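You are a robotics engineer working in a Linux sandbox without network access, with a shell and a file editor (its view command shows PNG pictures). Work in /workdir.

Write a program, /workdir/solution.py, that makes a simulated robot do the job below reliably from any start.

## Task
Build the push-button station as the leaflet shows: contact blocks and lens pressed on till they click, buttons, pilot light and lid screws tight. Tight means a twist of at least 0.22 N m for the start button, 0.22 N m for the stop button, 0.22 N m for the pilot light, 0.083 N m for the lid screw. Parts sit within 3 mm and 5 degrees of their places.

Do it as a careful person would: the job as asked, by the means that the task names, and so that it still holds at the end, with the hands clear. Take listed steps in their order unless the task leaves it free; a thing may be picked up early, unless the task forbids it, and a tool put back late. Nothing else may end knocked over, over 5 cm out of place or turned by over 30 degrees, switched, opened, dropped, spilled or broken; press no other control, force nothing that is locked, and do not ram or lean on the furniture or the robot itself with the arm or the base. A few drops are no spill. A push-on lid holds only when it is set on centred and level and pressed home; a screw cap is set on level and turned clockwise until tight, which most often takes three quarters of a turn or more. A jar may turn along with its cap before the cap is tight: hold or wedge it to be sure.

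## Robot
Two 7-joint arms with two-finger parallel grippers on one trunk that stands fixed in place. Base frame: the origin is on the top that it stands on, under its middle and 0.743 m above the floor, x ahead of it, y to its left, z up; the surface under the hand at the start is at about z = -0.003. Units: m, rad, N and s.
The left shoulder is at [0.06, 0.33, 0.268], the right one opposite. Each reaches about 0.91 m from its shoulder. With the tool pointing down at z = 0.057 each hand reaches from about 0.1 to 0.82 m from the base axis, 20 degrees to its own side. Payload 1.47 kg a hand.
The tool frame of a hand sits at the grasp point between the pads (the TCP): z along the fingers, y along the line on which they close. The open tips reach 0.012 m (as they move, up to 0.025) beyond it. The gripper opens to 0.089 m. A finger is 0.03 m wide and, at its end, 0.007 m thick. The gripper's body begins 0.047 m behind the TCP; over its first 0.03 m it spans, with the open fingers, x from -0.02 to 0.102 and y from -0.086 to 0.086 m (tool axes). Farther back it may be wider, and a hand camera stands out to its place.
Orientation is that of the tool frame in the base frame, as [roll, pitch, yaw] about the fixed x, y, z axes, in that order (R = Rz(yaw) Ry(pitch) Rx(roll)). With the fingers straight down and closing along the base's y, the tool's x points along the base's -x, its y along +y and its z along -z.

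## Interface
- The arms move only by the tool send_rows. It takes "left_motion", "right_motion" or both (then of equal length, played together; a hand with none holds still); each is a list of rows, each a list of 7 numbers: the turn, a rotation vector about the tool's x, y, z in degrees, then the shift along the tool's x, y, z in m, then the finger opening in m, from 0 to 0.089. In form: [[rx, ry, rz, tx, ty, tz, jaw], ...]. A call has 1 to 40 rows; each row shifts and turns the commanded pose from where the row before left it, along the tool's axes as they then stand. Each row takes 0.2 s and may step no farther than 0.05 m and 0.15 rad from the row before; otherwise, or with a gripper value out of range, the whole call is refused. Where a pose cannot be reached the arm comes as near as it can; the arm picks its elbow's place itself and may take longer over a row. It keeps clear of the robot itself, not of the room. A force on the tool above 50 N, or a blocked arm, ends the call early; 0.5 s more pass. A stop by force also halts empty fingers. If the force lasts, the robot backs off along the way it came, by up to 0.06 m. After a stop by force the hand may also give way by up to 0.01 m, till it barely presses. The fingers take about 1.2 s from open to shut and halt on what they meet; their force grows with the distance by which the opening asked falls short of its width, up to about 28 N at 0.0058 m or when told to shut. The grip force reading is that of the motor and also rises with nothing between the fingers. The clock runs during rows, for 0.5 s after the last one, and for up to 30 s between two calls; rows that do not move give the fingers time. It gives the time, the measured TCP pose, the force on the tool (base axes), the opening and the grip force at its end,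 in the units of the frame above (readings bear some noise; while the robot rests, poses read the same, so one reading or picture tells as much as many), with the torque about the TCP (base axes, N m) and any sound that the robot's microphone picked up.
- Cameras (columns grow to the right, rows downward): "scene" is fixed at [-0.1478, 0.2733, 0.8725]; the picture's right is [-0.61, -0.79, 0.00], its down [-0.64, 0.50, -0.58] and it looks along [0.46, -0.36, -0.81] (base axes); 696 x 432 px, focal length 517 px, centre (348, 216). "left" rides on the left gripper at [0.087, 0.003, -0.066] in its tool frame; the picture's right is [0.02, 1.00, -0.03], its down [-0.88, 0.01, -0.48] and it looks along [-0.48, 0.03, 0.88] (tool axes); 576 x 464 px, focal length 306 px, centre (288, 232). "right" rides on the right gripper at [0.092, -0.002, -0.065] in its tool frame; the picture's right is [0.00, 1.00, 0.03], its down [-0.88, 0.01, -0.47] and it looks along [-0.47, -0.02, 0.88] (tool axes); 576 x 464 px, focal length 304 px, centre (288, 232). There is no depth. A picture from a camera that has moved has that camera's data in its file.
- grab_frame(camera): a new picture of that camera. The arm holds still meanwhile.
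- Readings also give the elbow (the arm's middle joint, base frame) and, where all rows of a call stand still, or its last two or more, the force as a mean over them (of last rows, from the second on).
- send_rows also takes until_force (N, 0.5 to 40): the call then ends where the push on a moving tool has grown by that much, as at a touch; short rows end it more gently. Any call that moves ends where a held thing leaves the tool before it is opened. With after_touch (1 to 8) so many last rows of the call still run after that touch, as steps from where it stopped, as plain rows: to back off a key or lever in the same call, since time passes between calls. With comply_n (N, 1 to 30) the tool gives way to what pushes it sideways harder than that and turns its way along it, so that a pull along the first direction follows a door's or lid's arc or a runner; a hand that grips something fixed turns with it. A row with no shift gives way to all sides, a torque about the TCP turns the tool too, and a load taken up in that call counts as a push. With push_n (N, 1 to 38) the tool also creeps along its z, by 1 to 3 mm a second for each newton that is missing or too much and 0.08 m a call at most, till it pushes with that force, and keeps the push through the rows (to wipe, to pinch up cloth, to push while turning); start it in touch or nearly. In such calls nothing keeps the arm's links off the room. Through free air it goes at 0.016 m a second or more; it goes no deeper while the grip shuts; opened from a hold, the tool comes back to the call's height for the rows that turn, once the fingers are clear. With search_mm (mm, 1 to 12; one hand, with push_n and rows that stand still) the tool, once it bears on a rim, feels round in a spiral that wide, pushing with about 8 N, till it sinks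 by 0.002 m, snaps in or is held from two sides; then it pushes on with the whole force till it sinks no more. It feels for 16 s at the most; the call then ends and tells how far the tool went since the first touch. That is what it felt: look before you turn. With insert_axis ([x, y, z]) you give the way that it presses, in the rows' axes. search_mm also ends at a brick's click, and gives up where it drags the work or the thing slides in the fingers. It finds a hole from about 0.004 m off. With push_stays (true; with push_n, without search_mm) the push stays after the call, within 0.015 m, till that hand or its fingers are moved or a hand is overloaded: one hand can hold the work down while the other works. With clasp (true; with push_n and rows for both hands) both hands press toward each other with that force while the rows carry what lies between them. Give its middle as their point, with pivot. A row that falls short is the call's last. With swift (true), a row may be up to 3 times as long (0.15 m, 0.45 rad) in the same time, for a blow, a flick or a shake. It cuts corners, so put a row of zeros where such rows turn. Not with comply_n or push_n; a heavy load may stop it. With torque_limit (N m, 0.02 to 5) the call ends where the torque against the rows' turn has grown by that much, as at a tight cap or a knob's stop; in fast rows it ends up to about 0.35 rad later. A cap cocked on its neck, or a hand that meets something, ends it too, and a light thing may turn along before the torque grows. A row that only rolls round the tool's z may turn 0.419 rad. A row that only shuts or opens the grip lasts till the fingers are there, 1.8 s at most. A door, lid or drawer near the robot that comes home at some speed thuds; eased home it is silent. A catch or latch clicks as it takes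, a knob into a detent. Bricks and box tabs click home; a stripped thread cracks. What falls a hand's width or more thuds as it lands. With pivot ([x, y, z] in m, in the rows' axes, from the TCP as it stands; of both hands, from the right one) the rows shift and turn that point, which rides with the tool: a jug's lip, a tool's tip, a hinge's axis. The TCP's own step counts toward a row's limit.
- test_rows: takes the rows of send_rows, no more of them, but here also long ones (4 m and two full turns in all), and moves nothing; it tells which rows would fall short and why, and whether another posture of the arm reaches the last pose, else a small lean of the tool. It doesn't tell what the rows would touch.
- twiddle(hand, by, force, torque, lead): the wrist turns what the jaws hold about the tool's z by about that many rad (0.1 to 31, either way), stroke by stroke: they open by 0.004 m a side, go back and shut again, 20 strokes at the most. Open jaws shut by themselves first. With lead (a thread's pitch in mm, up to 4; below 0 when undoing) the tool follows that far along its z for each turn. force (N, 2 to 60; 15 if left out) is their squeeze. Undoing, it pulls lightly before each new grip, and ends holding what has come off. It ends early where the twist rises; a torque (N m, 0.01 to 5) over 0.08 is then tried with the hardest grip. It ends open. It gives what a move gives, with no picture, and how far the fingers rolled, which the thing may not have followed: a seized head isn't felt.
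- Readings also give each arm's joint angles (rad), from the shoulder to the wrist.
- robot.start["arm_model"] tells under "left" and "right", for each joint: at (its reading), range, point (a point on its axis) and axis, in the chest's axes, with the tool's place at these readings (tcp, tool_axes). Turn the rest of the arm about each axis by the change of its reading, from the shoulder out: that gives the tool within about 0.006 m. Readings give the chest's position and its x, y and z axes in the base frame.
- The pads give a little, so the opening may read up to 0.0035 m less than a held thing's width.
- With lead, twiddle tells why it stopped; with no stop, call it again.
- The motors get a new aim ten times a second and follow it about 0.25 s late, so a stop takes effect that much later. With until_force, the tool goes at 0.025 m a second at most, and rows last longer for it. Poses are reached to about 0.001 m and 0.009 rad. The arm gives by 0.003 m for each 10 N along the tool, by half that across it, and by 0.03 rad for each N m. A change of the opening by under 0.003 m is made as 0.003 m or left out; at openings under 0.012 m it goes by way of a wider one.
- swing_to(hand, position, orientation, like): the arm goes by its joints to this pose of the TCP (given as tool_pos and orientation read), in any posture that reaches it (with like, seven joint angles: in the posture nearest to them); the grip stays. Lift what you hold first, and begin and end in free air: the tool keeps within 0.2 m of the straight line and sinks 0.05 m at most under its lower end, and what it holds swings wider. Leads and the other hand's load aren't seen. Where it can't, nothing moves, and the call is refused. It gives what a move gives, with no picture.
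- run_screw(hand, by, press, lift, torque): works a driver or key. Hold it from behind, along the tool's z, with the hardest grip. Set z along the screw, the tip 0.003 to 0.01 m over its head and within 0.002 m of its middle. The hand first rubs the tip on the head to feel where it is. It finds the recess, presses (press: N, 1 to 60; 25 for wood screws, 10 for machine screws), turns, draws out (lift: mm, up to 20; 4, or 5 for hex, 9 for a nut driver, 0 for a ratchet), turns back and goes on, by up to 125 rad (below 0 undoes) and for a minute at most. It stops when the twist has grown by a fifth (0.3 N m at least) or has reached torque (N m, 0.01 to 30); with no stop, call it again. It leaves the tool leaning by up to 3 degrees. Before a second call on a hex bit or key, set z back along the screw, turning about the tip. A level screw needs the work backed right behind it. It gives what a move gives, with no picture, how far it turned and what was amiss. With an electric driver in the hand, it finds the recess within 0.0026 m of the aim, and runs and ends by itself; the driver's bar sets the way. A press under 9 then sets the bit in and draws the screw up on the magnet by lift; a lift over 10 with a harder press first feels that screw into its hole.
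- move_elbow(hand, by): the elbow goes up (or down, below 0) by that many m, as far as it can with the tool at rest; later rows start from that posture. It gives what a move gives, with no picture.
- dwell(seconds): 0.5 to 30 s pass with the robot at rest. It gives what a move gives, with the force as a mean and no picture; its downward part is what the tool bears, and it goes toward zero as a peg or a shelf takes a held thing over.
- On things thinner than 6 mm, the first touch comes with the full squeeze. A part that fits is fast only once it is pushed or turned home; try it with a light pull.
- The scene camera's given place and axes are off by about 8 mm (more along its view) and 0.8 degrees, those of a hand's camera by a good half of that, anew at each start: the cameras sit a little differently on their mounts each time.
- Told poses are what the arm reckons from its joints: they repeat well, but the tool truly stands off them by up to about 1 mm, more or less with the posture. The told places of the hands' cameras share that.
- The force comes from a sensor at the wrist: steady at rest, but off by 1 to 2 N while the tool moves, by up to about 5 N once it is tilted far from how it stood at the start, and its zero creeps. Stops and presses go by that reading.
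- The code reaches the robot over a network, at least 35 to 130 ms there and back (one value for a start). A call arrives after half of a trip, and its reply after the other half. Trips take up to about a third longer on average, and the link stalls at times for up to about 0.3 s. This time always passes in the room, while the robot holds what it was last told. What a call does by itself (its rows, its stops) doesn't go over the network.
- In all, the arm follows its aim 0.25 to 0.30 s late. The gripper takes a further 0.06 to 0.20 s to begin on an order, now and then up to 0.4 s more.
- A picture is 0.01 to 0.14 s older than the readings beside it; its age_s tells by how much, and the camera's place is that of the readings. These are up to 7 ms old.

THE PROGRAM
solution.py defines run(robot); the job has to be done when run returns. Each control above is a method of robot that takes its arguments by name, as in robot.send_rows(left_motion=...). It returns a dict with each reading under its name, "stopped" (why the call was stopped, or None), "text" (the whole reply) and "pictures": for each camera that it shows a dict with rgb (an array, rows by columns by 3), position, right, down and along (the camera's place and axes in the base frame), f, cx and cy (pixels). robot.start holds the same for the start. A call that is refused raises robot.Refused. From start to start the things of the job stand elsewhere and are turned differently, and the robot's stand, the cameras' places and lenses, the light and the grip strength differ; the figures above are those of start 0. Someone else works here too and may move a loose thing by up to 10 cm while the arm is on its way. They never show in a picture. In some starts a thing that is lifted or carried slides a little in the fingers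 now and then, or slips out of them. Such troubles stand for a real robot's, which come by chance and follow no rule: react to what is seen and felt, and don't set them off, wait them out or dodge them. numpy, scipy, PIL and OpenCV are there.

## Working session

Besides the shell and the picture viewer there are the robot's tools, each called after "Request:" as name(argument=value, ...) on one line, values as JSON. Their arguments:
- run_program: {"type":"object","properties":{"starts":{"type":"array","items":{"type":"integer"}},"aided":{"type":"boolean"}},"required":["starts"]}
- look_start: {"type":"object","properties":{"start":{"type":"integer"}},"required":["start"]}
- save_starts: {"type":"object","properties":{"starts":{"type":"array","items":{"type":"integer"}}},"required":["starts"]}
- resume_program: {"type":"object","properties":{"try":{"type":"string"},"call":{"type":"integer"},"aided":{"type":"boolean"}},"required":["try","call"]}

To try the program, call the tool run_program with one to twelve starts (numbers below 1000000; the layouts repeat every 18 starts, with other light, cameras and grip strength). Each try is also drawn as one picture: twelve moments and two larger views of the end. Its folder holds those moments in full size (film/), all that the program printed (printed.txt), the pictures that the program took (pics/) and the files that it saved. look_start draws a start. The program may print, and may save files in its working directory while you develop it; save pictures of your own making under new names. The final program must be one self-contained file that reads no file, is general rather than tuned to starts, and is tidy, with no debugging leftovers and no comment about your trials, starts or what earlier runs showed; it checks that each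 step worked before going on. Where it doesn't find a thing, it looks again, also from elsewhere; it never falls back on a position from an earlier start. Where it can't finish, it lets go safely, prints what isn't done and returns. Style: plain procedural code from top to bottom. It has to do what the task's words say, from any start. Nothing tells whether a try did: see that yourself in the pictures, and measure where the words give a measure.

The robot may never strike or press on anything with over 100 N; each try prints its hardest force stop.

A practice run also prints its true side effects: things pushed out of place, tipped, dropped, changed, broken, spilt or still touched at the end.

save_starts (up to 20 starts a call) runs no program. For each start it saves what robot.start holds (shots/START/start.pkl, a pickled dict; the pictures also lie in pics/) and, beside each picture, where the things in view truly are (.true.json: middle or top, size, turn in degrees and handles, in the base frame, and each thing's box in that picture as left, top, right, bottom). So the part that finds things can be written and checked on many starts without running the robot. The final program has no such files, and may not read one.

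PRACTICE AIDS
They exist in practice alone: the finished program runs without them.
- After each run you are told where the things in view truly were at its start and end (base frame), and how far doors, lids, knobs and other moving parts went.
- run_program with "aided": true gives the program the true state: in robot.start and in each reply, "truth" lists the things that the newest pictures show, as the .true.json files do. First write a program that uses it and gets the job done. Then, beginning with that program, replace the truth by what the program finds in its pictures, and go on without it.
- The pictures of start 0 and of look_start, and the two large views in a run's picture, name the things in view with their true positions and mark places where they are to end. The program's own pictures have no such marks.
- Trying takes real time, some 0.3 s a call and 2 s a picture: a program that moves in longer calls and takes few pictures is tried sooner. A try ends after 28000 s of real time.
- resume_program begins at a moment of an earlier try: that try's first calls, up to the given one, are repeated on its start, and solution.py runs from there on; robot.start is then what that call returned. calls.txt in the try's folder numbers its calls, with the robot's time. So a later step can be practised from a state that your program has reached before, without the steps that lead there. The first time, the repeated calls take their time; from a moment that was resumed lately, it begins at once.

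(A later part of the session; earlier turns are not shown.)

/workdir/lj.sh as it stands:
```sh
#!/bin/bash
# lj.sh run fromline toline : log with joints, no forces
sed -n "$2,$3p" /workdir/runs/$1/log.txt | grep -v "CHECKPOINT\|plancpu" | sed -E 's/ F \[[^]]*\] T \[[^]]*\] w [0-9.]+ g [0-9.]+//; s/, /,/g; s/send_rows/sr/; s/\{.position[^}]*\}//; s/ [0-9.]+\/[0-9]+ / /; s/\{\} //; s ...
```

```bash
cd /workdir && sed -n 331,662p src/p7_task.py
```

```text
    skew = max(abs(heading(fit["R"][:, 0] @ S["base"]["R"])), 2.5 * norm(over_seat(plate, fit)[:2]) * ("riding" in fit))
    return {**fit, "skew": skew * convincing(fit)}


def square_plate(plate, fit):
    """Nudges a plate that has ridden up on a rib or on its collar back between the ribs, by its front end."""
    release()
    width, back = 37 * MM * S["scale"], over_seat(plate, fit)[1] * ("riding" in fit)
    points = to_body(seat_pose(plate), to_world(fit, fit["shape"]["cloud"])) / MM
    front = points[points[:, 1] < back - 17, 0]
    aside = np.clip(0, front.max(initial=0) - 22, front.min(initial=0) + 22)
    choices = [{**grip, "p": grip["p"] - 0.034 * EY} for grip in grips_from_above(2 * MM, width, (90, 270))]
    cost, hand, grip, _ = carries([plate], [plate], choices, obstacles([S["base"]]))[0]
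    need(np.isfinite(cost), f"the {plate['kind']} is out of reach")
    reach_over(hand, plate, grip, width + 0.012)
    descend(hand, *grip_pose(seat_pose(plate, 0, 0, (aside, back)), grip), beyond=0, force=2.5)
    set_jaw(hand, width)
    if abs(back) > 1:
        set_jaw(hand, 0)
    move(hand, *grip_pose(plate, grip))
    loosen(hand, 2 * MM)
    rise(hand, 0.06)
    raise RuntimeError(f"the {plate['kind']} lay askew")


def mend_plate(plate):
    """Sees to it that a plate which has no button yet lies in its place."""
    if not plate["seated"]:
        install(plate)
    views = close_ups(nearest_hand(plate["t"]), middle(plate), 0.18)
    refit(S["base"], views)
    fit = plate_as_seen(plate, views)
    if not convincing(fit):
        lose(plate, "has left its place")
    if fit["skew"] > 4.9:
        square_plate(plate, fit)


def tighten_button(part):
    """Turns a button tight while the other hand holds the station. Its plate has to lie square before and after."""
    if S["in a row"] % 4 == 2:
        place_station()
    width, _, foot = grip_faces(part["kind"], EZ)[0][1:4]
    width, hands = width * MM * S["scale"], [hand for hand in HANDS for _ in range(12)]
    choices = grips_from_above(max(foot - 1, 19) * MM * S["scale"], width, range(0, 360, 30)) * 2
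    number = brace([(hand, grip_pose(part, grip)) for hand, grip in zip(hands, choices)])
    hand, plate = hands[number], plate_under(part)
    fit = plate_as_seen(plate, [reach_over(hand, part, choices[number], width + 9 * MM)])
    askew = fit["skew"] > min(3.3 + 0.3 * part.get("setbacks", 0), 4.9)
    if askew and not part.get("run down"):
        square_plate(plate, fit)
    need(not descend(hand, *grip_pose(part, choices[number]), beyond=0), f"the fingers did not get to the {part['kind']}")
    start, part["run down"] = wrist_roll(hand), not askew
    if askew:
        roll(hand, 85)
        turn_button(hand, -85, 10, 1.0)
        raise RuntimeError(f"the {plate['kind']} was clamped askew")
    need(abs(set_jaw(hand, 0) + MM - width) < 3 * MM, f"the fingers missed the {part['kind']}")
    turn_button(hand, 85, 20)
    for _ in range(3):
        loosen(hand, 3 * MM)
        roll(hand, np.degrees(start - wrist_roll(hand)))
        set_jaw(hand, 0)
        twist = wring(hand, 0.31, 80)
        roll(hand, -np.degrees(0.06 * twist))
        if twist > 0.26:
            break
    loosen(hand, 3 * MM)
    rise(hand, 0.06)
    need(twist > 0.26, f"the {part['kind']} did not get tight")
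    view = snap(hand)
    refit(S["base"], [view])
    need(plate_as_seen(plate, [view])["skew"] < 4.9, f"the {plate['kind']} turned along")
    part["fast"] = True


def spot_driver(places):
    """Looks for the screwdriver in its stand at these places, and notes the floor of its hole; tells whether it is there."""
    for place in places[:2]:
        foot = vec(*place[:2], S["table"])
        views = close_ups(nearest_hand(foot), foot + 0.15 * EZ, 0.22, (-28, -14, 0))
        stand = [{"shape": join([box(-18, 18, -18, 18, -9, 70)]), "R": np.eye(3), "t": foot}]
        upright = {**S["driver"], "R": np.eye(3), "t": foot + 7 * MM * EZ}
        upright["t"] += best_shift(upright, views, lattice([EX, EY], [0.021] * 2, 3 * MM), 4, stand)[0]
        fits = [refine({**upright, "R": turn(EZ, yaw)}, views, LOOSE, stand, reaches=(16, 12, 8, 6, 4, 3, 2, 2))
                for yaw in range(0, 180, 45)]
        fit = max(fits, key=lambda fit: judge(fit, views, stand))
        if judge(fit, views, stand) > 0.33:
            lean = fit["R"][:, 2] * [0.068, 0.068, 0]
            S["stand"] = fit["t"] + unit(lean) * max(norm(lean) - 3 * MM, 0)
            S["handles"] = [S["stand"]]
            S["driver"].update(t=fit["t"], R=fit["R"])
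            map_fixtures()
            return True
    return False


def find_driver():
    """Makes sure that the screwdriver stands in its stand, and where."""
    driver = S["driver"]
    if spot_driver(S["handles"]):
        return
    if "from" in driver:
        look_for(driver)
        stow_driver(*fetch(driver, [{"t": S["stand"], "R": turn(EZ, yaw), "yaw": yaw} for yaw in range(0, 360, 20)], 90))
    else:
        S["handles"] = handle_places(sweep(0.04))
    need(spot_driver(S["handles"]), "the screwdriver was not found")


def over_stand(hand, goal, pose):
    """The tool's pose once it has drawn the screwdriver out of the stand; it leans if the arm is too short."""
    level = np.cross(goal["t"] - shoulder(hand), EZ)
    tip = goal["t"] + goal["R"][:, 2] * 0.082 * S["scale"]
    poses = [(tip + turn(level, lean) @ (pose[0] - goal["t"]), turn(level, lean) @ pose[1]) for lean in range(14)]
    return poses[np.argmin(postures(hand, poses)[1] + [0.15 * lean + 5 * (lean > 7) for lean in range(14)])]


def take_driver(hand):
    """Draws the screwdriver out of its stand, held from behind."""
    driver = S["driver"]
    work_with(hand)
    choices = grips_from_above(0.141 * S["scale"], 30.3 * MM * S["scale"], range(0, 360, 90))
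    poses, cloud = [grip_pose(driver, grip) for grip in choices], obstacles([driver])
    costs = postures(hand, poses)[1] + [k % 2 if clearance(*pose, 0.06, cloud) > 5 * MM else np.inf for k, pose in enumerate(poses)]
    need(np.isfinite(costs.min()), "the screwdriver is out of reach")
    over = over_stand(hand, driver, poses[costs.argmin()])
    travel(hand, *over)
    set_jaw(hand, 0.06)
    move(hand, *poses[costs.argmin()], step=4 * MM, until_force=5)
    need(norm(tool(hand)[0] - poses[costs.argmin()][0]) < 5 * MM, "the fingers did not get to the screwdriver")
    grasp(hand, driver, choices[costs.argmin()])
    need(not move(hand, *over, step=0.012)["stopped"], "the screwdriver did not come free")


def carry_driver(hand, p, R):
    """Takes the screwdriver to well above this pose of the tool, and sees how it sits in the fingers."""
    travel(hand, *raised(hand, (p, R), postures(hand, [(p, R)])[0][0], p[2] + 0.04))
    fit_in_hand(hand, S["driver"], snap(hand))


def stow_driver(hand, yaw):
    """Sets the held screwdriver upright into its stand, tapping ever farther round till it finds the hole."""
    driver = S["driver"]
    for k in range(30):
        spot = {"t": S["stand"] + vec(*spiral(driver.get("taps", 0) % 120), 0) * 1.3 * MM, "R": turn(EZ, yaw)}
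        if k % 6 == 0:
            carry_driver(hand, *over_stand(hand, spot, tool_for(driver, spot)))
        p, R = tool_for(driver, spot)
        over = over_stand(hand, spot, (p, R))
        move(hand, *over)
        move(hand, p - 3 * MM * EZ, R, step=4 * MM, until_force=6)
        if norm(tool(hand)[0] - p) < 0.02:
            let_go(hand, driver, 0.012)
            driver.update(t=None, taps=0)
            return move(hand, *over, step=0.015)
        move(hand, *over, step=0.012)
        driver["taps"] = driver.get("taps", 0) + 1
    raise RuntimeError("the screwdriver did not go into its stand")


def brace_for(hand, screw):
    """Holds the station so that this hand can work the screwdriver on the screw; gives the tool's azimuth for that."""
    driver, azimuths = S["driver"], range(0, 360, 20)
    driver["seat"] = screw["seat"] + 19.6 * EZ
    standing = seat_pose(driver)
    return azimuths[brace([(hand, (to_world(standing, 0.165 * EZ), pointing_down(azimuth))) for azimuth in azimuths], [standing])]


def tap(hand, yaw, aside):
    """Lifts the screwdriver's tip and sets it down so far beside the screw's axis; gives where it came to rest."""
    p, R = tool_for(S["driver"], seat_pose(S["driver"], 5.5, yaw, aside))
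    rise(hand, p[2] - aim(hand)[0][2])
    move(hand, p, R)
    move(hand, p - 0.013 * EZ, R, step=0.8 * MM, until_force=2.5)
    return over_seat(S["driver"])


def find_recess(hand, yaw):
    """Looks at the screw and taps about on its head till the tip sinks in; gives where it rests."""
    look_at_station(hand, S["driver"], seat_pose(S["driver"], 20, yaw))
    top, misses = tap(hand, yaw, (0, -2.7))[2], 0
    while misses < 18:
        tip = tap(hand, yaw, 0.9 * spiral(misses))
        top, misses = max(top, tip[2]), (misses + 1) * (tip[2] < top + 0.7)
        if 1.3 < top - tip[2] < 3.45:
            return tip
    raise RuntimeError("the screwdriver did not find a screw's recess")


def quarter_turns(hand, yaw, tip):
    """Turns the screw a few times, as long as the tip falls back into the recess; tells whether it got tight."""
    for _ in range(7):
        rise(hand, -4 * MM)
        if move(hand, *tool_for(S["driver"], seat_pose(S["driver"], tip[2] - 4, yaw - 90, tip[:2])), torque_limit=0.06)["stopped"]:
            rise(hand, -6 * MM)
            twist = wring(hand, 0.135, 36)
            roll(hand, -3)
            if twist > 0.115 and over_seat(S["driver"])[2] < -1:
                return True
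        depth, tip = over_seat(S["driver"])[2], tap(hand, yaw, tip[:2])
        if not -0.8 < tip[2] - depth < 1.5:
            break
    return False


def drive(hand, screw):
    """Runs a screw in till it is tight, while the other hand holds the station."""
    driver = S["driver"]
    yaw = brace_for(hand, screw) - heading(tool_for(driver, S["base"])[1][:, 0])
    carry_driver(hand, *tool_for(driver, seat_pose(driver, 20, yaw)))
    need(norm(driver["in hand"][0]) < 0.141 * S["scale"] + 0.04, "the screwdriver slid in the fingers")
    screw["fast"] = any(quarter_turns(hand, yaw, find_recess(hand, yaw)) for _ in range(9))
    rise(hand, 0.03)
    need(screw["fast"], "a screw did not get tight")


def tighten_screws(screws):
    """Fetches the screwdriver, drives the far screw and then the near one, and puts it back."""
    find_driver()
    if S["in a row"] % 4 == 2:
        place_station()
    hand = nearest_hand(S["driver"]["t"])
    screws = sorted((screw for screw in screws if not screw["fast"]), key=lambda screw: -norm(screw["t"] - shoulder(hand)))
    if screws:
        brace_for(hand, screws[0])
        take_driver(hand)
        for screw in screws:
            drive(hand, screw)
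        stow_driver(hand, heading(S["driver"]["from"]["R"][:, 0]))
        release()
        find_driver()


# ---------------------------------------------------------------- the job

def back_off():
    """After a setback: puts back what the working hand holds and takes both hands into free air."""
    hand = S["working"]
    held = [part for part in S["parts"] if "held" in part]
    if not S["brace"] or S["brace"]["hand"] != hand:
        if not held and S["jaw"][hand] == 0:
            loosen(hand)
        move(hand, tool(hand)[0] + 0.05 * EZ * (tool(hand)[0][2] < 0.3), step=0.01)
    for part in held:
        if part is S["driver"] and part["from"]["R"][2, 2] > 0.9:
            stow_driver(hand, heading(part["from"]["R"][:, 0]))
        else:
            put_back(hand, part)
    release()


def lay_down():
    """Lowers what a hand still holds till it touches, and lets go."""
    for part in S["parts"]:
        if "held" in part:
            hand = part.pop("held")
            move(hand, vec(*tool(hand)[0][:2], S["table"]), step=5 * MM, until_force=4)
            loosen(hand)
            rise(hand, 0.1)


def find_station():
    """Looks for the base together with all that is seated on it."""
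    base, former = S["base"], dict(S["base"])
    S["shapes"][base["kind"]], base["t"] = whole_shape(base), None
    try:
        look_near(base, base["hint"])
        look_for(base)
    finally:
        base["shape"] = S["shapes"][base["kind"]] = former["shape"]
        base["t"] = former["t"] if base["t"] is None else base["t"]
    del base["hint"]
    follow_base()


def attempt(action, *arguments):
    """Tries the action; after a setback it says why, backs off and gives False."""
    try:
        if S["shaken"]:
            back_off()
        S["shaken"] = False
        if "hint" in S["base"]:
            find_station()
        for part in S["parts"]:
            if "hint" in part:
                look_near(part, part.pop("hint"))
        action(*arguments)
    except (RuntimeError, S["robot"].Refused) as setback:
        print("Setback:", setback)
        S["shaken"] = True
    S["in a row"] = (S["in a row"] + 1) * S["shaken"]
    return not S["shaken"]


def see_to(action, parts, state):
    """Works through the parts till each has reached the state."""
    for _ in range(5):
        for part in parts:
            for _ in range(2):
                if not part.get(state) and not attempt(action, part):
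                    part["setbacks"] = part.get("setbacks", 0) + 1
                    need(S["in a row"] < 14, "nothing works any more")
    need(all(part.get(state) for part in parts), "a step failed again and again")


def build():
    survey()
    for parts in S["steps"]:
        kind = family(parts[0]["kind"])
        if kind in ("block", "grommet", "lid"):
            attempt(place_station) or attempt(place_station)
        see_to(install, parts, "seated")
        if kind == "screw":
            need(any(attempt(tighten_screws, parts) for _ in range(8)), "the screwdriver's work failed again and again")
        else:
            see_to(tighten_button if kind == "button" else press_home, parts, "fast")
        if kind in ("block", "grommet"):
            press_again(S["steps"][0])
        release()


def run(robot):
    begin(robot)
    try:
        build()
    except (RuntimeError, robot.Refused) as reason:
        print("Stopped:", reason)
    if not any(attempt(park, S["working"]) for _ in range(3)):
        lay_down()
    undone = [part["kind"] for part in S["parts"][1:-1] if not (part.get("seated") and part["fast"])]
    print("Not done: " + ", ".join(undone) if undone else "The station is built.")
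```

```bash
cd /workdir && cat src/p6_handle.py
```

```text
# ---------------------------------------------------------------- choosing grips
# A grip holds the tool's pose in the part's frame. A floor is a plane in that frame, as an upward
# way and a height, that the fingertips must stay above.

def floor_under(body):
    """The floor that a body rests on."""
    return body["R"][2], (body["shape"]["cloud"] @ body["R"][2]).min() * S["scale"] + 0.9 * MM


def grips(kind, floors):
    """The grips that cover most of a face of the part and keep the fingertips above the floors."""
    found, scale, ups = [], S["scale"], np.array([up for up, _ in floors])
    turning, offsets = (ups @ ups[0]).min() < 0.7, {"block": (0, -4, 4), "grommet": (-4, -2, 2, 4)}.get(family(kind), (0,))
    for axis, width, half, foot, top in grip_faces(kind, ups[0]):
        if np.abs(ups @ axis).max() > 0.45:
            continue
        centre = vec(*S["shapes"][kind]["middle"][:2], (foot + top) / 2 * MM) * scale
        face = lattice([np.cross(axis, EZ), EZ], [half, (top - foot) / 2], 0.7) * MM * scale
        width, down = width * MM * scale, -unit(ups[-1] - axis * (axis @ ups[-1]))
        for lean in range(-80, 81, 8) if turning else (0, -12, 12, -22, 22, -31, 31, -40, 40):
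            ahead = turn(axis, lean) @ down
            if (ups @ ahead).max() > -0.12:
                continue
            side, slides = np.cross(axis, ahead), np.arange(-14, 14.1) * MM
            depths = np.full(len(slides), (face @ ahead).max() + 5 * MM)
            for up, height in floors:
                spare = (centre + np.outer(slides, side)) @ up - height - 15.7 * MM * abs(side @ up)
                depths = np.minimum(depths, (spare - (width / 2 + 7 * MM) * abs(axis @ up)) / -(ahead @ up))
            cover = np.minimum(14.6 * MM - np.abs(face @ side - slides[:, None]), depths[:, None] - MM - face @ ahead)
            cover = np.clip(cover / (2 * MM), 0, 1).mean(1)
            best = np.argmax(cover * (1 - 8 * np.abs(slides)))
            for k in {int(np.clip(best + offset, 0, len(slides) - 1)) for offset in offsets}:
                if cover[k] > (0.08 if turning and family(kind) != "plate" else 0.0005):
                    p = centre + side * slides[k] + ahead * (depths[k] - pad_tip(width) - MM)
                    cost = 0.6 * (1 - cover[k]) + 0.03 * abs(k - best) + (0 if turning else 0.04 * abs(lean))
                    found += [{"p": p, "R": np.c_[sign * side, sign * axis, ahead], "width": width, "cost": cost}
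                              for sign in (1, -1)]
    return found


def fitting_grips(kind, floors):
    """The grips with which a part can go into its seat: from straight above, but for what is picked up lying.
    Plates are held lengthwise, and so are the blocks that go in beside others, where that can be done."""
    beside = family(kind) == "block" and sum(block.get("seated", False) for block in S["steps"][0]) > 1
    return [{**grip, "cost": grip["cost"] + 4 * beside * abs(grip["R"][0, 1])} for grip in grips(kind, floors)
            if kind in ("screw", "driver") or grip["R"][2, 2] < -0.999 and (family(kind) != "plate" or abs(grip["R"][1, 1]) > 0.9)]


def pinch(points, middle_x, tip):
    """What pads at this place would hold of the points, all in tool axes: its middle, its width and a cost."""
    depth = np.minimum(14.6 * MM - np.abs(points[:, 0] - middle_x), tip - MM - points[:, 2])
    held = depth > 0.5 * MM
    if held.sum() < 2:
        return 0, 0, np.inf
    low, high = points[held, 1].min(), points[held, 1].max()
    sides = [held & (np.abs(points[:, 1] - end) < MM) for end in (low, high)]
    (one, two), bite = (points[side, ::2].mean(0) for side in sides), min(depth[side].max() for side in sides)
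    skew = norm(one - two) / (high - low + MM)
    taper = np.ptp(points[depth > -2.5 * MM, 1]) - (high - low)
    cost = 3 * skew + 400 * taper + 50 * norm(one + two) + 3 * MM / bite
    firm = skew < 0.4 and taper < 2.4 * MM and high - low < 0.07 and bite > 1.5 * MM
    return (low + high) / 2, high - low, cost if firm else np.inf


def rough_grips(part):
    """Grips from all sides and at all leans that will do for carrying the part, as it lies, into the open."""
    centre, found = middle(part), []
    points = to_world(part, part["shape"]["cloud"]) - centre
    square = heading(min(part["R"].T, key=lambda axis: abs(axis[2])))
    for azimuth in range(0, 180, 15):
        slant = (0.08 * abs((azimuth + 45) % 90 - 45) + 2 * (abs(azimuth - 90) > 45)) * (part["kind"] == "screw")
        for lean in (0, -12, 12, -22, 22, -31, 31, -42, 42, -55, 55):
            R = pointing_down(square + azimuth, lean)
            for height in max(S["table"] - centre[2], points[:, 2].min() - MM) + np.array([0.8, 6, 11]) * MM:
                slides = np.arange(-33, 34, 3) * MM
                tips = (height - slides * R[2, 0] + 15.7 * MM * abs(R[2, 0])) / R[2, 2]
                across, width, cost = np.array([pinch(points @ R, *place) for place in zip(slides, tips)]).T
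                usable = np.flatnonzero(cost < 4)
                for k in {cost.argmin(), usable[0], usable[-1]} if len(usable) else ():
                    p = centre + R @ vec(slides[k], across[k], tips[k] - pad_tip(width[k]) - MM)
                    found += [{"p": (p - part["t"]) @ part["R"], "R": part["R"].T @ R * [sign, sign, 1], "width": width[k],
                               "cost": cost[k] + slant + 0.02 * abs(lean), "rough": True} for sign in (1, -1)]
    return found


def grip_pose(body, grip):
    return body["t"] + body["R"] @ grip["p"], body["R"] @ grip["R"]


def lifting_postures(hand, poses):
    """Postures and their costs for poses from which the hand also has to rise."""
    q, cost = postures(hand, poses)
    p, R = forward(hand, q)[:2]
    return q, np.where(inverse(hand, p + 0.065 * EZ, R, q, 6)[1] < 0.5 * MM, cost, np.inf)


def grip_costs(hand, choices, bodies, cloud):
    """Per grip and body: what reach and lack of room cost; infinite where it cannot be done."""
    poses = [grip_pose(body, grip) + (grip["width"] + 4 * MM,) for grip in choices for body in bodies]
    cost = np.array([0 if norm(p - 0.25 * R[:, 2] - shoulder(hand)) < 0.74 and over_table(p, R, jaw) > 6 * MM else np.inf
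                     for p, R, jaw in poses], float)
    live = np.flatnonzero(cost == 0)
    for k, q, effort in zip(live, *lifting_postures(hand, [poses[k] for k in live])) if len(live) else ():
        (p, R, jaw), room = poses[k], 0
        if np.isfinite(effort):
            near = cloud[np.abs(cloud[:, :2] - (p - 0.1 * R[:, 2])[:2]).max(1) < 0.22]
            points = spine(hand, q)
            apart = self_clearance(hand, points)
            room = min(clearance(p, R, jaw, near), clearance(p + 0.04 * EZ, R, jaw, near), arm_clearance(points, cloud[::4]), apart)
            spare = min(column_room(hand, p + height * EZ, R, jaw + 0.01) for height in (0, 0.065))
            effort += 180 * max(0.065 - apart, 0) + 150 * max(0.128 - from_columns(p), 0) + 600 * max(-spare, 0)
        cost[k] = effort + 1.5 * (1 - min(room / 0.015, 1)) ** 2 + 0.002 / room if room > 0.4 * MM else np.inf
        cost[k] += sum(1 + 1.5 * (np.sum(R * R0) > 2.9) for side, p0, R0 in S["avoid"] if side == hand and norm(p - p0) < 0.02)
    return cost.reshape(len(choices), len(bodies)) + [body.get("cost", 0) for body in bodies]


def carries(bodies, goals, choices, cloud):
    """For each body the cheapest carry to one of the goals: its cost, hand, grip and goal."""
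    plans = [(np.inf, None, None, None)] * len(bodies)
    few, many = (bodies, goals) if len(bodies) <= len(goals) else (goals, bodies)
    choices = [grip for grip in choices if all(over_table(*grip_pose(body, grip), grip["width"] + 4 * MM) > 6 * MM for body in many[:1])]
    for hand in HANDS if choices and few else ():
        first = grip_costs(hand, choices, few, cloud) + [[grip["cost"] + 0.4 * (hand != S["working"])] for grip in choices]
        kept = np.argsort(first.min(1))[:min(np.isfinite(first).any(1).sum(), max(200 // len(many), 8))]
        for k, second in zip(kept, grip_costs(hand, [choices[k] for k in kept], many, cloud)):
            take, put = (first[k], second) if few is bodies else (second, first[k])
            plans = [min(plan, (cost + put.min(), hand, choices[k], goals[put.argmin()]), key=lambda plan: plan[0])
                     for plan, cost in zip(plans, take)]
    return plans


def free_room(part):
    """Per cell, the distance from all that stands on the table but the part."""
    return cv2.distanceTransform(np.uint8(~S["taken"] & (footprints(placed([part])) == 0)), cv2.DIST_L2, 5) * CELL


def stagings(part, way, hands):
    """Poses on clear places, well within reach of these hands, in which the part could be set down."""
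    room, points = free_room(part), cell_points(S["table"])
    score = 10 * np.minimum(room, 0.1) - 0.5 * norm(points - middle(part)) - 0.5 * norm(points - S["base"]["t"])
    for hand in hands:
        score -= 8 * np.maximum(np.abs(norm(points[..., :2] - shoulder(hand)[:2]) - 0.42) - 0.12, 0)
    score[(room < 0.012 + norm(np.ptp(part["shape"]["cloud"], axis=0)) / 2)
          | (points @ S["wall"][0] > S["wall"][1] - 0.18) | (points[..., 0] < 0.15)] = -np.inf
    bodies = []
    while len(bodies) < 24 + 12 * min(part.get("setbacks", 0), 2) and np.isfinite(score.max()):
        spot = points.reshape(-1, 3)[score.argmax()]
        score[norm(points - spot) < 0.08] = -np.inf
        bodies += [resting(part["kind"], turn(EZ, yaw) @ way, spot) for yaw in range(0, 360, 30)]
    return bodies


def route(part):
    """The ways of resting that the part has to go through, from the last one back to its own."""
    kind = part["kind"]
    way = max(resting_ways(kind), key=lambda way: way[2] @ part["R"][2])
    if way[2, 2] > 0.9 or kind in ("screw", "driver"):
        return [way]
    halfway = turn(EX, 80) if family(kind) == "plate" else min(resting_ways(kind), key=lambda way: abs(way[2, 2]))
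    return [np.eye(3), way] if way[2, 2] > -0.5 else [np.eye(3), halfway, way]


def next_carry(part, goals, floor):
    """The next carry of the part: to a goal if a grip allows it, else to a place with better grips."""
    kind, cloud, ways, allowed = part["kind"], obstacles([part]), route(part), fitting_grips
    hands = {nearest_hand(goals[0]["t"]), nearest_hand(part["t"])}
    if norm((goals[0]["t"] - shoulder(nearest_hand(part["t"])))[:2]) < 0.58 and not part.get("setbacks"):
        hands = {nearest_hand(part["t"])}
    for way in ways:
        if way is ways[-1]:
            direct = carries([part], goals, allowed(kind, [floor_under(part), floor]), cloud)[0]
            if direct[0] < min((goal.get("cost", 0) for goal in goals), default=0) + 4.5:
                return direct
        bodies = stagings(part, way, hands)
        below = floor_under(resting(kind, way, EZ))
        costs = [plan[0] + 2 for plan in carries(bodies, goals, allowed(kind, [below, floor]), cloud)]
        goals = [{**body, "cost": cost} for body, cost in zip(bodies, costs) if cost < min(min(costs) + 2, 99)]
        floor, allowed = below, grips
    return min(direct, carries([part], goals, grips(kind, [floor_under(part), floor]), cloud)[0], key=lambda plan: plan[0])


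# ---------------------------------------------------------------- taking and setting down

def in_sight_of(part):
    """The other parts that may hide some of this one."""
    return [other for other in S["parts"] if other is not part and other["t"] is not None
            and not (other["kind"] == "lid" and S["base"]["kind"] == "box")
            and norm(middle(other) - middle(part)) < (0.2 if is_large(other["kind"]) or is_large(part["kind"]) else 0.07)]


def seat_pose(part, over=0.0, yaw=0.0, aside=(0, 0)):
    """The part as it would stand in its seat, or so many mm over and beside it."""
    return {"kind": part["kind"], "shape": part["shape"], "R": S["base"]["R"] @ turn(EZ, yaw),
            "t": to_world(S["base"], (part["seat"] + [*aside, over]) * MM)}


def follow_base():
    for part in S["parts"]:
        if part.get("seated") and S["base"]["t"] is not None:
            part.update(seat_pose(part))


def whole_shape(part):
    """The part's shape together with all that shows of the parts seated on it."""
    seated = [other for other in S["parts"] if part is S["base"] and other.get("seated") and (part["kind"] == "base" or other["seat"][2] > 40)]
    return join([part["shape"]["piece"]] + [moved(other["shape"]["piece"], other["seat"]) for other in seated])


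def rival_pose(part, fit, views):
    """A pose that suits the views clearly better than the fit, had the part been pushed or taken the wrong way round."""
    others = [other for other in in_sight_of(part) if not (part is S["base"] and other.get("seated"))]
    if not is_large(part["kind"]):
        rival = settled(search(part["kind"], part["R"], middle(part), views, 0.016, others), views, others)
    elif fit["mark"] < 0.56:
        fit = {**fit, "shape": whole_shape(part)}
        rival = tracked(fit, views, others)
    else:
        return None
    return {"t": rival["t"], "R": rival["R"]} if rival["mark"] > judge(fit, views, others) + 0.06 else None


def on_its_head(fit, views, others):
    """Whether the fit is of a block that seems upright and suits the views clearly better upside down."""
    if family(fit["kind"]) != "block" or fit["R"][2, 2] < 0.9:
        return False
    return settled(resting(fit["kind"], fit["R"] @ turn(EY, 180), middle(fit)), views, others)["mark"] > fit["mark"] + 0.05


def refit(part, views):
    """Fits a part on the table afresh; it has to lie about where it did, and the same way round."""
    former, fit = dict(part), settled(part, views, in_sight_of(part))
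    rival = rival_pose(part, fit, views)
    if rival:
        part.update(rival)
        follow_base()
        fit = settled(part, views, in_sight_of(part))
    yaw = rotvec(fit["R"] @ former["R"].T)[2]
    part.update({**fit, "R": spin(EZ * yaw) @ former["R"]} if convincing(fit) else former)
    follow_base()
    if not convincing(fit) or face_down(fit, views) or on_its_head(fit, views, in_sight_of(part)):
        lose(part, "is not as it was")
    need(norm(middle(part) - middle(former)) < 0.015 and abs(yaw) < 0.25, f"the {part['kind']} lies otherwise than it seemed to")


def driver_in_hand(hand, view, frame):
    """The held screwdriver as the view shows it: about where it was or else slid along, and swung about, the pads."""
    (p, R), driver, best = tool(hand), S["driver"], []
    for drops, swings in ((range(-12, 12, 2), [0]), (range(-32, 50, 4), range(-12, 13, 4))):
        bodies = [{**driver, "t": p + swung @ (driver["t"] - drop * MM * driver["R"][:, 2] - p), "R": swung @ driver["R"]}
                  for swung in (turn(R[:, 1], angle) for angle in swings) for drop in drops]
        fits = [refine(body, [view], (3 * MM, 1.5 * MM, 3 * MM, 0.02, 0.1, 0.005), (), frame, (6, 4, 3, 2, 2, 1)) for body in bodies]
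        best.append(max(fits, key=lambda fit: judge(fit, [view]) - 4 * norm(fit["t"] - driver["t"])))
        if judge(best[-1], [view]) > 0.45:
            return best[-1]
    return best[0]


def fit_in_hand(hand, part, view):
    """Fits the held part afresh. But for the screwdriver, its distance from the camera is left alone unless it has slid.
    A screw keeps its planned height, so that it goes in at least as deep as planned."""
    p, R = tool(hand)
    ray = unit(np.cross(np.cross(R[:, 1], middle(part) - view["c"]), R[:, 1]))
    frame = np.c_[np.cross(R[:, 1], ray), R[:, 1], ray]
    if part is S["driver"]:
        fit = driver_in_hand(hand, view, frame)
    else:
        slid = max(({**part, "t": part["t"] - drop * MM * EZ} for drop in np.arange(-2, 12, 0.25)), key=lambda body: judge(body, [view]))
        fit, other = (refine(body, [view], (MM, 0.3 * MM, 0.02 * MM, 0.005, 0.02, 0.005), (), frame, reaches)
                      for body, reaches in ((part, (3, 2, 2, 1)), (slid, (2, 2, 1))))
        if norm(slid["t"] - part["t"]) > 1.4 * MM and judge(other, [view]) > judge(fit, [view]) - 0.01:
            fit = other
        if part["kind"] == "screw":
            fit["t"] = vec(*fit["t"][:2], part["t"][2])
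    hold(hand, part, (fit["t"] - p) @ R, R.T @ fit["R"])


def tool_for(part, goal):
    """The tool pose that brings the held part to the goal."""
    offset, axes = part["in hand"]
    R = goal["R"] @ axes.T
    return goal["t"] - R @ offset, R


def descend(hand, p, R, before=3 * MM, beyond=3 * MM, force=4.0):
    """Goes down to the pose and a little beyond, the last bit slowly; tells whether it touched."""
    reply = move(hand, p + EZ * before, R, step=0.01, until_force=force + 3)
    if not reply["stopped"]:
        reply = move(hand, p - EZ * beyond, R, step=MM, until_force=force)
    need("blocked" not in str(reply["stopped"]), f"the {hand} arm was blocked")
    return bool(reply["stopped"])


def rise(hand, height):
    return move(hand, aim(hand)[0] + EZ * height, step=0.02)


def grasp(hand, part, grip):
    """Shuts the fingers on the part and notes how it sits between them."""
    excess = set_jaw(hand, 0) + MM - grip["width"]
    leeway = 0.6 * grip["width"] if "rough" in grip else 8 * MM if part is S["driver"] else 3 * MM
    if abs(excess) > leeway or part["kind"] == "screw" and excess < -0.5 * MM:
        lose(part, "is not between the fingers")
    p, R = tool(hand)
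    offset = (part["t"] - p) @ R
    offset[1] = -(grip["p"] @ grip["R"])[1]
    part.update({"from": {"t": part["t"], "R": part["R"]}, "width": reading(hand, "width")})
    hold(hand, part, offset, grip["R"].T)


def pick(hand, part, grip):
    """Takes the part off the table. Every other try opens the fingers only just wide enough."""
    p, R = grip_pose(part, grip)
    width, room = grip["width"], clearance(p, R, grip["width"], obstacles([part]))
    jaw = width + 2 * np.clip(room - 1.5 * MM, 2 * MM, (6, 2.2)[S["in a row"] % 2] * MM)
    S["avoid"].append((hand, p, R))
    travel(hand, p + 0.065 * EZ, R)
    set_jaw(hand, jaw)
    refit(part, [snap(hand)])
    p, R = grip_pose(part, grip)
    move(hand, p + 0.045 * EZ, R, until_force=7)
    growth, thin = (pad_tip(jaw) - pad_tip(width)) * R[2, 2], family(part["kind"]) in ("plate", "screw")
    if descend(hand, p, R, growth + 3 * MM, thin * (growth + 3.5 * MM)):
        move(hand, vec(*p[:2], tool(hand)[0][2] + growth + (0.3 if thin else 0.7) * MM), R)
        part["t"] = part["t"] + EZ * thin * np.clip(tool(hand)[0][2] - p[2], -2 * MM, 1.5 * MM)
    elif thin:
        move(hand, p, R)
    need(norm(tool(hand)[0] - p) < 3.5 * MM, f"the fingers did not get to the {part['kind']}")
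    grasp(hand, part, grip)
    need(not rise(hand, 0.05)["stopped"], f"the {part['kind']} did not come free")
    S["avoid"].pop()


def loosen(hand, gap=4 * MM):
    set_jaw(hand, reading(hand, "width") + 2 * gap + 1.5 * MM)


def let_go(hand, part, gap=4 * MM):
    del part["held"]
    loosen(hand, gap)


def set_down(hand, part, goal):
    """Lowers the held part onto the table; after setbacks an early touch counts as the table too."""
    p, R = tool_for(part, goal)
    S["avoid"].append((hand, p, R))
    travel(hand, p + 0.04 * EZ, R)
    fit_in_hand(hand, part, snap(hand))
    descend(hand, *tool_for(part, goal), beyond=4 * MM)
    short = norm(middle(part) - middle({**part, **goal}))
    need(short < 8 * MM * (1 + S["in a row"]), f"something is in the way of the {part['kind']}")
    let_go(hand, part)
    part.update(t=vec(*part["t"][:2], goal["t"][2]), R=goal["R"])
    follow_base()
    rise(hand, 0.06)
    S["avoid"].pop()
    if short > 6 * MM or angle_between(part["R"][2], route(part)[-1][2]) > 5:
        lose(part, "may have tipped as it was set down")
    refit(part, [snap(hand)])


def put_back(hand, part):
    """Sets the held part down where it was taken from or, failing that, on a clear place."""
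    (offset, axes), former = part["in hand"], {**part, **part["from"], "cost": -1}
    goals = [former] + stagings(part, former["R"], [hand])
    grip = {"p": -offset @ axes, "R": axes.T, "width": part["width"]}
    set_down(hand, part, goals[grip_costs(hand, [grip], goals, obstacles([part])).argmin()])


def take(part, plan):
    """Picks the part up as planned; gives the hand and the goal."""
    cost, hand, grip, goal = plan
    need(np.isfinite(cost), f"there is no grip for the {part['kind']}")
    level = S["table"]
    work_with(hand)
    pick(hand, part, grip)
    return hand, {**goal, "t": goal["t"] + EZ * (S["table"] - level)}


def carry_out(part, plan):
    hand, goal = take(part, plan)
    set_down(hand, part, goal)


def clearing(part):
    """The cheapest carry of the part into the open, after a close look at what stands round it."""
    hand = nearest_hand(part["t"])
    views = close_ups(hand, middle(part), 0.2, (14, 28, 0, -10), 4)
    for view in views:
        carve(view)
    if views:
        refit(part, views)
    map_fixtures()
    return carries([part], stagings(part, part["R"], [hand]), rough_grips(part), obstacles([part]))[0]


def uncover(part, cramped):
    """Sets aside a part that lies on this one or, if it is cramped, close beside it."""
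    for other in sorted(placed([part, S["base"], S["driver"]]), key=lambda other: norm(middle(other) - middle(part))):
        shared = np.sum(cv2.dilate(footprints([part]), disc(12 * cramped)) & footprints([other]))
        if shared > 6 and not other.get("seated") and (cramped or middle(other)[2] > middle(part)[2] + MM):
            return carry_out(other, clearing(other))


def fetch(part, goals, floor):
    """Gets the part into a hand with a grip that suits one of the goals; gives the hand and that goal's turn."""
    uncover(part, False)
    for k in range(6):
        plan = next_carry(part, goals, (EZ, floor * MM * S["scale"]))
        if plan[0] > (11 if len(route(part)) < 3 else 17) and k < 2:
            easier = clearing(part)
            plan = easier if easier[0] + 5 < plan[0] and norm(middle(easier[3]) - middle(part)) > 0.03 * k else plan
        if not np.isfinite(plan[0]):
            uncover(part, True)
            S["in vain"][part["kind"]].append(middle(part))
            lose(part, "cannot be gripped as it lies")
        hand, goal = take(part, plan)
        if "yaw" in goal:
            return hand, goal["yaw"]
        set_down(hand, part, goal)
    raise RuntimeError(f"no grip of the {part['kind']} suits its seat")
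```

```bash
cd /workdir && cat ll.sh; ls runs | tail -12; grep -n "!!" runs/056*135*/log.txt | head -20
```

```text
#!/bin/bash
# ll.sh run pattern from to [grep -v pattern]
n=$(grep -n "$2" /workdir/runs/$1/log.txt | head -1 | cut -d: -f1); sed -n "$((n+$3)),$((n+$4))p" /workdir/runs/$1/log.txt | sed -E 's/ T \[[^]]*\]//; s/, /,/g; s/ q \[[^]]*\]//; s/send_rows/sr/; s/\{.position[^}]*\}//; s/ [0-9.]+\/[0-9]+ / /; s/\{\} //; s/.until_force.: /uf/; s/stopped in row ([0-9]+) \([a-z ]*\):/@\1/' | grep -v "${5:-NOTHING}" | cut -c1-${W:-150}
055_start124
055_start99
056_start126
056_start128
056_start129
056_start132
056_start133
056_start135
056_start136
056_start140
056_start141
056_start143
620:!! Setback: the white grommet is not between the fingers
1288:!! Setback: the fingers did not get to the screw
1308:!! Setback: the right arm did not get through
1332:!! Setback: the fingers did not get to the screw
1357:!! Setback: the screw slipped out of the fingers
2056:!! The station is built.
```

```bash
cd /workdir && W=170 ./lj.sh 056_start135 1268 1385
```

```text
== install screw cpu 208
946 swing_to l 0  [438.4,450.1,203.5] q [-0.51,0.29,0.02,1.78,0.29,1.71,-1.38]
947 swing_to l 0  [135.8,762.9,347.5] q [-1.38,-0.13,-0.01,1.84,0.0,1.43,0.0]
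948 swing_to r 0  [138.7,-452.7,101.1] q [-1.14,-0.56,-0.1,2.93,0.12,1.24,-2.85]
949 snap right 2565
   # refit screw [0.1,-0.3,-0.0] 1.8 0.59
   # take screw 10.84 left [129.0,-402.3,-0.8] grip [-20.6,0.0,32.0] w 9.4 lean 55 55 to [381.3,-79.8,-2.3]
950 swing_to r 0  [136.0,-763.2,348.1] q [-1.43,-0.13,0.03,1.84,0.0,1.43,-0.0]
951 swing_to l 0  [403.7,371.4,341.3] q [-0.11,-0.45,-0.0,2.15,-0.0,1.44,-0.94]
952 swing_to l 0  [474.5,-57.1,274.9] q [0.49,0.25,0.09,1.67,0.51,1.22,-1.42]
953 swing_to l 0  [171.1,-399.4,115.6] q [1.1,0.94,0.17,1.21,1.02,0.97,-1.89]
954 sr l 2 [145.0,-391.0,89.9] q [1.12,0.93,0.2,1.3,1.05,0.9,-1.96] left  row 2 (row 2: the arm would meet the robot's body; short by 0.004 m and 0.0 rad)
955 sr l 1 [145.6,-391.9,91.0] q [1.12,0.94,0.2,1.3,1.05,0.9,-1.96]
956 snap left 2577
   # refit screw [-0.5,0.6,0.0] -1.8 0.55
957 sr l 1 {uf7} [145.6,-391.9,91.1] q [1.12,0.94,0.2,1.3,1.05,0.9,-1.96] left  row 1 (row 1: the arm would meet the robot's body; short by 0.023 m and 0.017 rad)
958 sr l 7 {uf7.0} [145.7,-391.6,87.6] q [1.12,0.94,0.2,1.3,1.05,0.9,-1.96] left  row 1 (row 1: the arm would meet the robot's body; short by 0.007 m and 0.0 rad)
959 sr l 1 [145.7,-391.6,88.0] q [1.12,0.94,0.2,1.3,1.05,0.9,-1.96]
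!! Setback: the fingers did not get to the screw
== install screw cpu 214
960 sr l 6 [145.0,-391.4,131.1] q [1.11,0.86,0.2,1.32,1.02,0.92,-1.9] left  row 6 (row 6: the arm would meet the other arm; short by 0.007 m and 0.0 rad)
961 sr l 1 [158.4,-396.5,145.2] q [1.1,0.88,0.19,1.25,0.99,0.97,-1.86]
962 swing_to l 0  [471.2,-50.4,280.3] q [0.47,0.22,0.11,1.7,0.49,1.2,-1.39]
963 swing_to l 0  [401.2,380.5,340.5] q [-0.13,-0.45,-0.01,2.15,-0.0,1.44,-0.92]
964 swing_to l 0  [136.5,762.8,347.7] q [-1.36,-0.13,-0.03,1.84,-0.0,1.44,0.0]
965 swing_to r 0  [138.5,-452.3,103.2] q [-1.15,-0.57,-0.09,2.93,0.12,1.25,-2.85]
966 snap right 2591
   # refit screw [0.4,-0.7,-0.0] 1.1 0.54
   # take screw 12.97 right [128.9,-402.5,0.7] grip [-19.9,-3.0,30.2] w 9.6 lean 55 55 to [384.7,-0.9,-2.3]
967 sr r 1 [147.7,-460.2,115.3] q [-1.14,-0.56,-0.08,2.88,0.14,1.28,-2.79]
968 swing_to r 0  [169.7,-403.9,115.6] q [-0.08,-0.17,0.08,2.75,-0.3,1.49,2.82]
969 sr r 2 [156.0,-398.5,101.3] q [-0.07,-0.17,0.09,2.8,-0.29,1.44,2.9] right  row 2 (row 2: the arm would meet the robot's body; short by 0.018 m and 0.052 rad)
970 sr r 1 [156.2,-398.5,101.4] q [-0.07,-0.17,0.09,2.8,-0.29,1.44,2.9] right  row 1 (row 1: the arm would meet the robot's body; short by 0.017 m and 0.052 rad)
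971 sr r 1 [156.1,-398.4,101.4] q [-0.07,-0.17,0.09,2.8,-0.29,1.44,2.9] right  row 1 (row 1: the arm would meet the robot's body; short by 0.017 m and 0.052 rad)
972 sr r 1 [156.1,-398.4,101.4] q [-0.07,-0.17,0.09,2.8,-0.29,1.44,2.9] right  row 1 (row 1: the arm would meet the robot's body; short by 0.017 m and 0.052 rad)
973 sr r 1 [156.1,-398.4,101.4] q [-0.07,-0.17,0.09,2.8,-0.29,1.44,2.9] right  row 1 (row 1: the arm would meet the robot's body; short by 0.017 m and 0.052 rad)
!! Setback: the right arm did not get through
== install screw cpu 222
974 sr r 5 [156.0,-398.5,151.9] q [-0.06,-0.33,0.1,2.76,-0.27,1.63,2.84]
975 swing_to r 0  [138.8,-452.7,103.0] q [-1.14,-0.56,-0.1,2.92,0.11,1.25,-2.84]
976 snap right 2613
   # refit screw [0.1,0.1,-0.0] -2.1 0.5
   # take screw 12.65 left [129.3,-402.6,0.7] grip [-19.9,0.0,30.4] w 9.4 lean 55 55 to [382.8,-13.1,-2.3]
977 swing_to r 0  [136.4,-762.8,347.5] q [-1.43,-0.13,0.03,1.84,0.0,1.43,0.0]
978 swing_to l 0  [403.7,371.5,341.1] q [-0.11,-0.45,-0.01,2.15,-0.01,1.44,-0.94]
979 swing_to l 0  [478.5,-53.6,275.9] q [0.48,0.27,0.09,1.64,0.49,1.24,-1.41]
980 swing_to l 0  [168.7,-400.3,115.2] q [1.1,0.98,0.18,1.14,0.97,1.02,-1.89]
981 sr l 2 [147.7,-393.6,92.3] q [1.11,0.97,0.2,1.24,1.0,0.95,-1.94] left  row 2 (row 2: the arm would meet the robot's body; short by 0.006 m and 0.0 rad)
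982 sr l 1 [146.3,-394.0,91.6] q [1.11,0.97,0.2,1.24,1.0,0.95,-1.95] left  row 1 (row 1: the arm would meet the robot's body; short by 0.003 m and 0.0 rad)
983 sr l 1 [146.4,-393.9,91.6] q [1.11,0.97,0.2,1.24,1.0,0.95,-1.95] left  row 1 (row 1: the arm would meet the robot's body; short by 0.004 m and 0.0 rad)
984 sr l 1 [146.4,-393.9,91.7] q [1.11,0.97,0.2,1.24,1.0,0.95,-1.95] left  row 1 (row 1: the arm would meet the robot's body; short by 0.004 m and 0.0 rad)
985 sr l 1 [146.4,-393.9,91.6] q [1.11,0.97,0.2,1.24,1.0,0.95,-1.95] left  row 1 (row 1: the arm would meet the robot's body; short by 0.004 m and 0.0 rad)
986 sr l 1 [146.4,-393.9,91.7] q [1.11,0.97,0.2,1.24,1.0,0.95,-1.95]
987 snap left 2631
   # refit screw [-0.5,0.3,-0.0] -0.7 0.47
988 sr l 1 {uf7} [146.4,-393.9,91.6] q [1.11,0.97,0.2,1.24,1.0,0.95,-1.95] left  row 1 (row 1: the arm would meet the robot's body; short by 0.023 m and 0.017 rad)
989 sr l 7 {uf7.0} [146.3,-393.8,90.4] q [1.11,0.97,0.2,1.24,1.0,0.95,-1.95] left  row 1 (row 1: the arm would meet the robot's body; short by 0.008 m and 0.0 rad)
990 sr l 1 [146.3,-393.8,90.6] q [1.11,0.97,0.2,1.24,1.0,0.95,-1.95] left  row 1 (row 1: the arm would meet the robot's body; short by 0.003 m and 0.017 rad)
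!! Setback: the fingers did not get to the screw
== install screw cpu 232
991 sr l 5 [146.5,-393.5,140.5] q [1.1,0.88,0.2,1.25,0.97,0.98,-1.87]
992 sr l 2 [159.9,-395.4,156.9] q [1.09,0.89,0.2,1.2,0.95,1.03,-1.84] left  row 1 (row 1: the arm would meet the other arm; short by 0.009 m and 0.0 rad)
993 swing_to l 0  [475.0,-44.4,285.1] q [0.46,0.22,0.1,1.68,0.48,1.23,-1.39]
994 swing_to l 0  [401.0,383.9,340.5] q [-0.13,-0.45,-0.02,2.15,-0.0,1.44,-0.92]
995 swing_to l 0  [136.5,763.4,348.0] q [-1.37,-0.13,-0.02,1.84,-0.0,1.43,0.0]
996 swing_to r 0  [138.8,-452.8,103.8] q [-1.15,-0.57,-0.09,2.92,0.12,1.25,-2.85]
997 snap right 2645
   # refit screw [0.7,-0.0,-0.0] 1.9 0.6
   # take screw 11.9 right [129.4,-402.2,2.2] grip [-23.5,-12.0,10.0] w 18.3 lean 55 55 to [382.9,-13.2,-2.3]
998 sr r 5 [133.5,-413.7,90.8] q [-0.55,-0.05,-0.52,2.71,0.09,1.44,-3.06]
999 sr r 1 [134.0,-412.9,90.8] q [-0.56,-0.05,-0.52,2.71,0.09,1.43,-3.06]
1000 snap right 2655
   # refit screw [-0.1,-0.4,-3.0] -0.4 0.54
1001 sr r 1 {uf7} [133.1,-414.0,67.0] q [0.46,-0.8,-1.7,2.69,-0.48,1.49,-2.44]
1002 sr r 5 {uf7.0} [133.7,-414.4,25.0] q [0.62,-0.84,-1.92,2.66,-0.58,1.39,-2.42]
1003 sr r 7 {uf4.0} [133.8,-414.7,21.9] q [0.63,-0.85,-1.93,2.66,-0.59,1.38,-2.42] stopped in row 6 (right hand): TOUCH
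1004 sr r 1 [133.8,-414.8,21.8] q [0.65,-0.85,-1.94,2.66,-0.59,1.39,-2.42]
1005 sr r 1 [133.9,-414.8,21.8] q [0.65,-0.85,-1.94,2.66,-0.59,1.39,-2.42]
1006 sr r 3 [133.7,-414.5,72.6] q [0.46,-0.8,-1.68,2.68,-0.46,1.51,-2.44]
1007 sr r 2 [167.3,-442.2,116.4] q [0.54,-0.8,-1.59,2.53,-0.34,1.63,-2.4]
1008 swing_to LOST stopped (right hand): the held thing left the tool; the commanded pose is now the measured one thud [([136.7,763.4,348.0],0.0212),([367.6,-323.1,202.0]
!! Setback: the screw slipped out of the fingers
== install screw cpu 242
1009 sr r 1 [367.5,-323.2,202.1] q [0.44,-0.28,-0.79,2.41,0.42,1.37,-2.43]
1010 sr r 5 [366.7,-323.1,252.8] q [0.42,-0.37,-0.75,2.34,0.38,1.48,-2.32]
1011 swing_to r 0  [378.2,-317.9,204.1] q [-0.1,-0.52,-0.01,2.61,0.28,1.05,-1.65]
1012 snap right 2666
1013 swing_to r 0  [376.8,-310.2,203.5] q [-0.06,-0.39,-0.01,2.48,0.21,1.19,-2.26]
1014 snap right 2668
1015 swing_to r 0  [357.1,-310.2,204.2] q [0.17,-0.44,0.03,2.52,-0.18,1.23,2.36]
1016 snap right 2671
1017 swing_to r 0  [349.6,-267.4,86.8] q [0.21,-0.34,0.0,2.84,-0.0,0.64,0.21]
1018 snap right 2679
1019 swing_to r 0  [373.6,-263.4,86.3] q [0.24,-0.24,-0.04,2.76,-0.01,0.63,-1.88]
1020 snap right 2681
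1021 swing_to r 0  [357.7,-245.5,86.1] q [0.24,-0.28,0.04,2.79,0.02,0.63,2.36]
1022 snap right 2684
   # inspect screw [360.4,-258.6,-0.7] 0.44 [360.5,-259.1,-1.0] [-0.98,-0.0,0.17] cpu 0.8
   # take screw 2.77 left [360.5,-259.1,-1.0] grip [-18.2,-0.0,35.6] w 9.5 lean 64 16 to 225
1023 sr r 5 [357.3,-246.0,245.4] q [0.25,-0.57,0.02,2.51,0.01,1.2,2.36]
1024 swing_to r 0  [378.3,-527.9,303.9] q [-0.56,-0.35,0.0,2.18,0.01,1.32,1.18]
1025 swing_to r 0  [136.5,-762.8,348.1] q [-1.39,-0.13,-0.01,1.84,-0.0,1.44,0.0]
1026 swing_to l 0  [603.9,369.9,244.4] q [-0.35,0.28,0.05,1.72,0.62,1.29,-1.1]
1027 swing_to l 0  [375.2,-239.3,144.9] q [0.64,0.69,0.16,1.61,1.21,1.12,-2.18]
1028 sr l 2 [373.0,-241.9,87.1] q [0.64,0.81,0.18,1.58,1.23,1.07,-2.27]
1029 sr l 1 [373.1,-241.8,87.0] q [0.64,0.81,0.18,1.58,1.23,1.07,-2.27]
1030 snap left 2695
   # refit screw [-1.0,0.3,-0.0] -1.4 0.4
```

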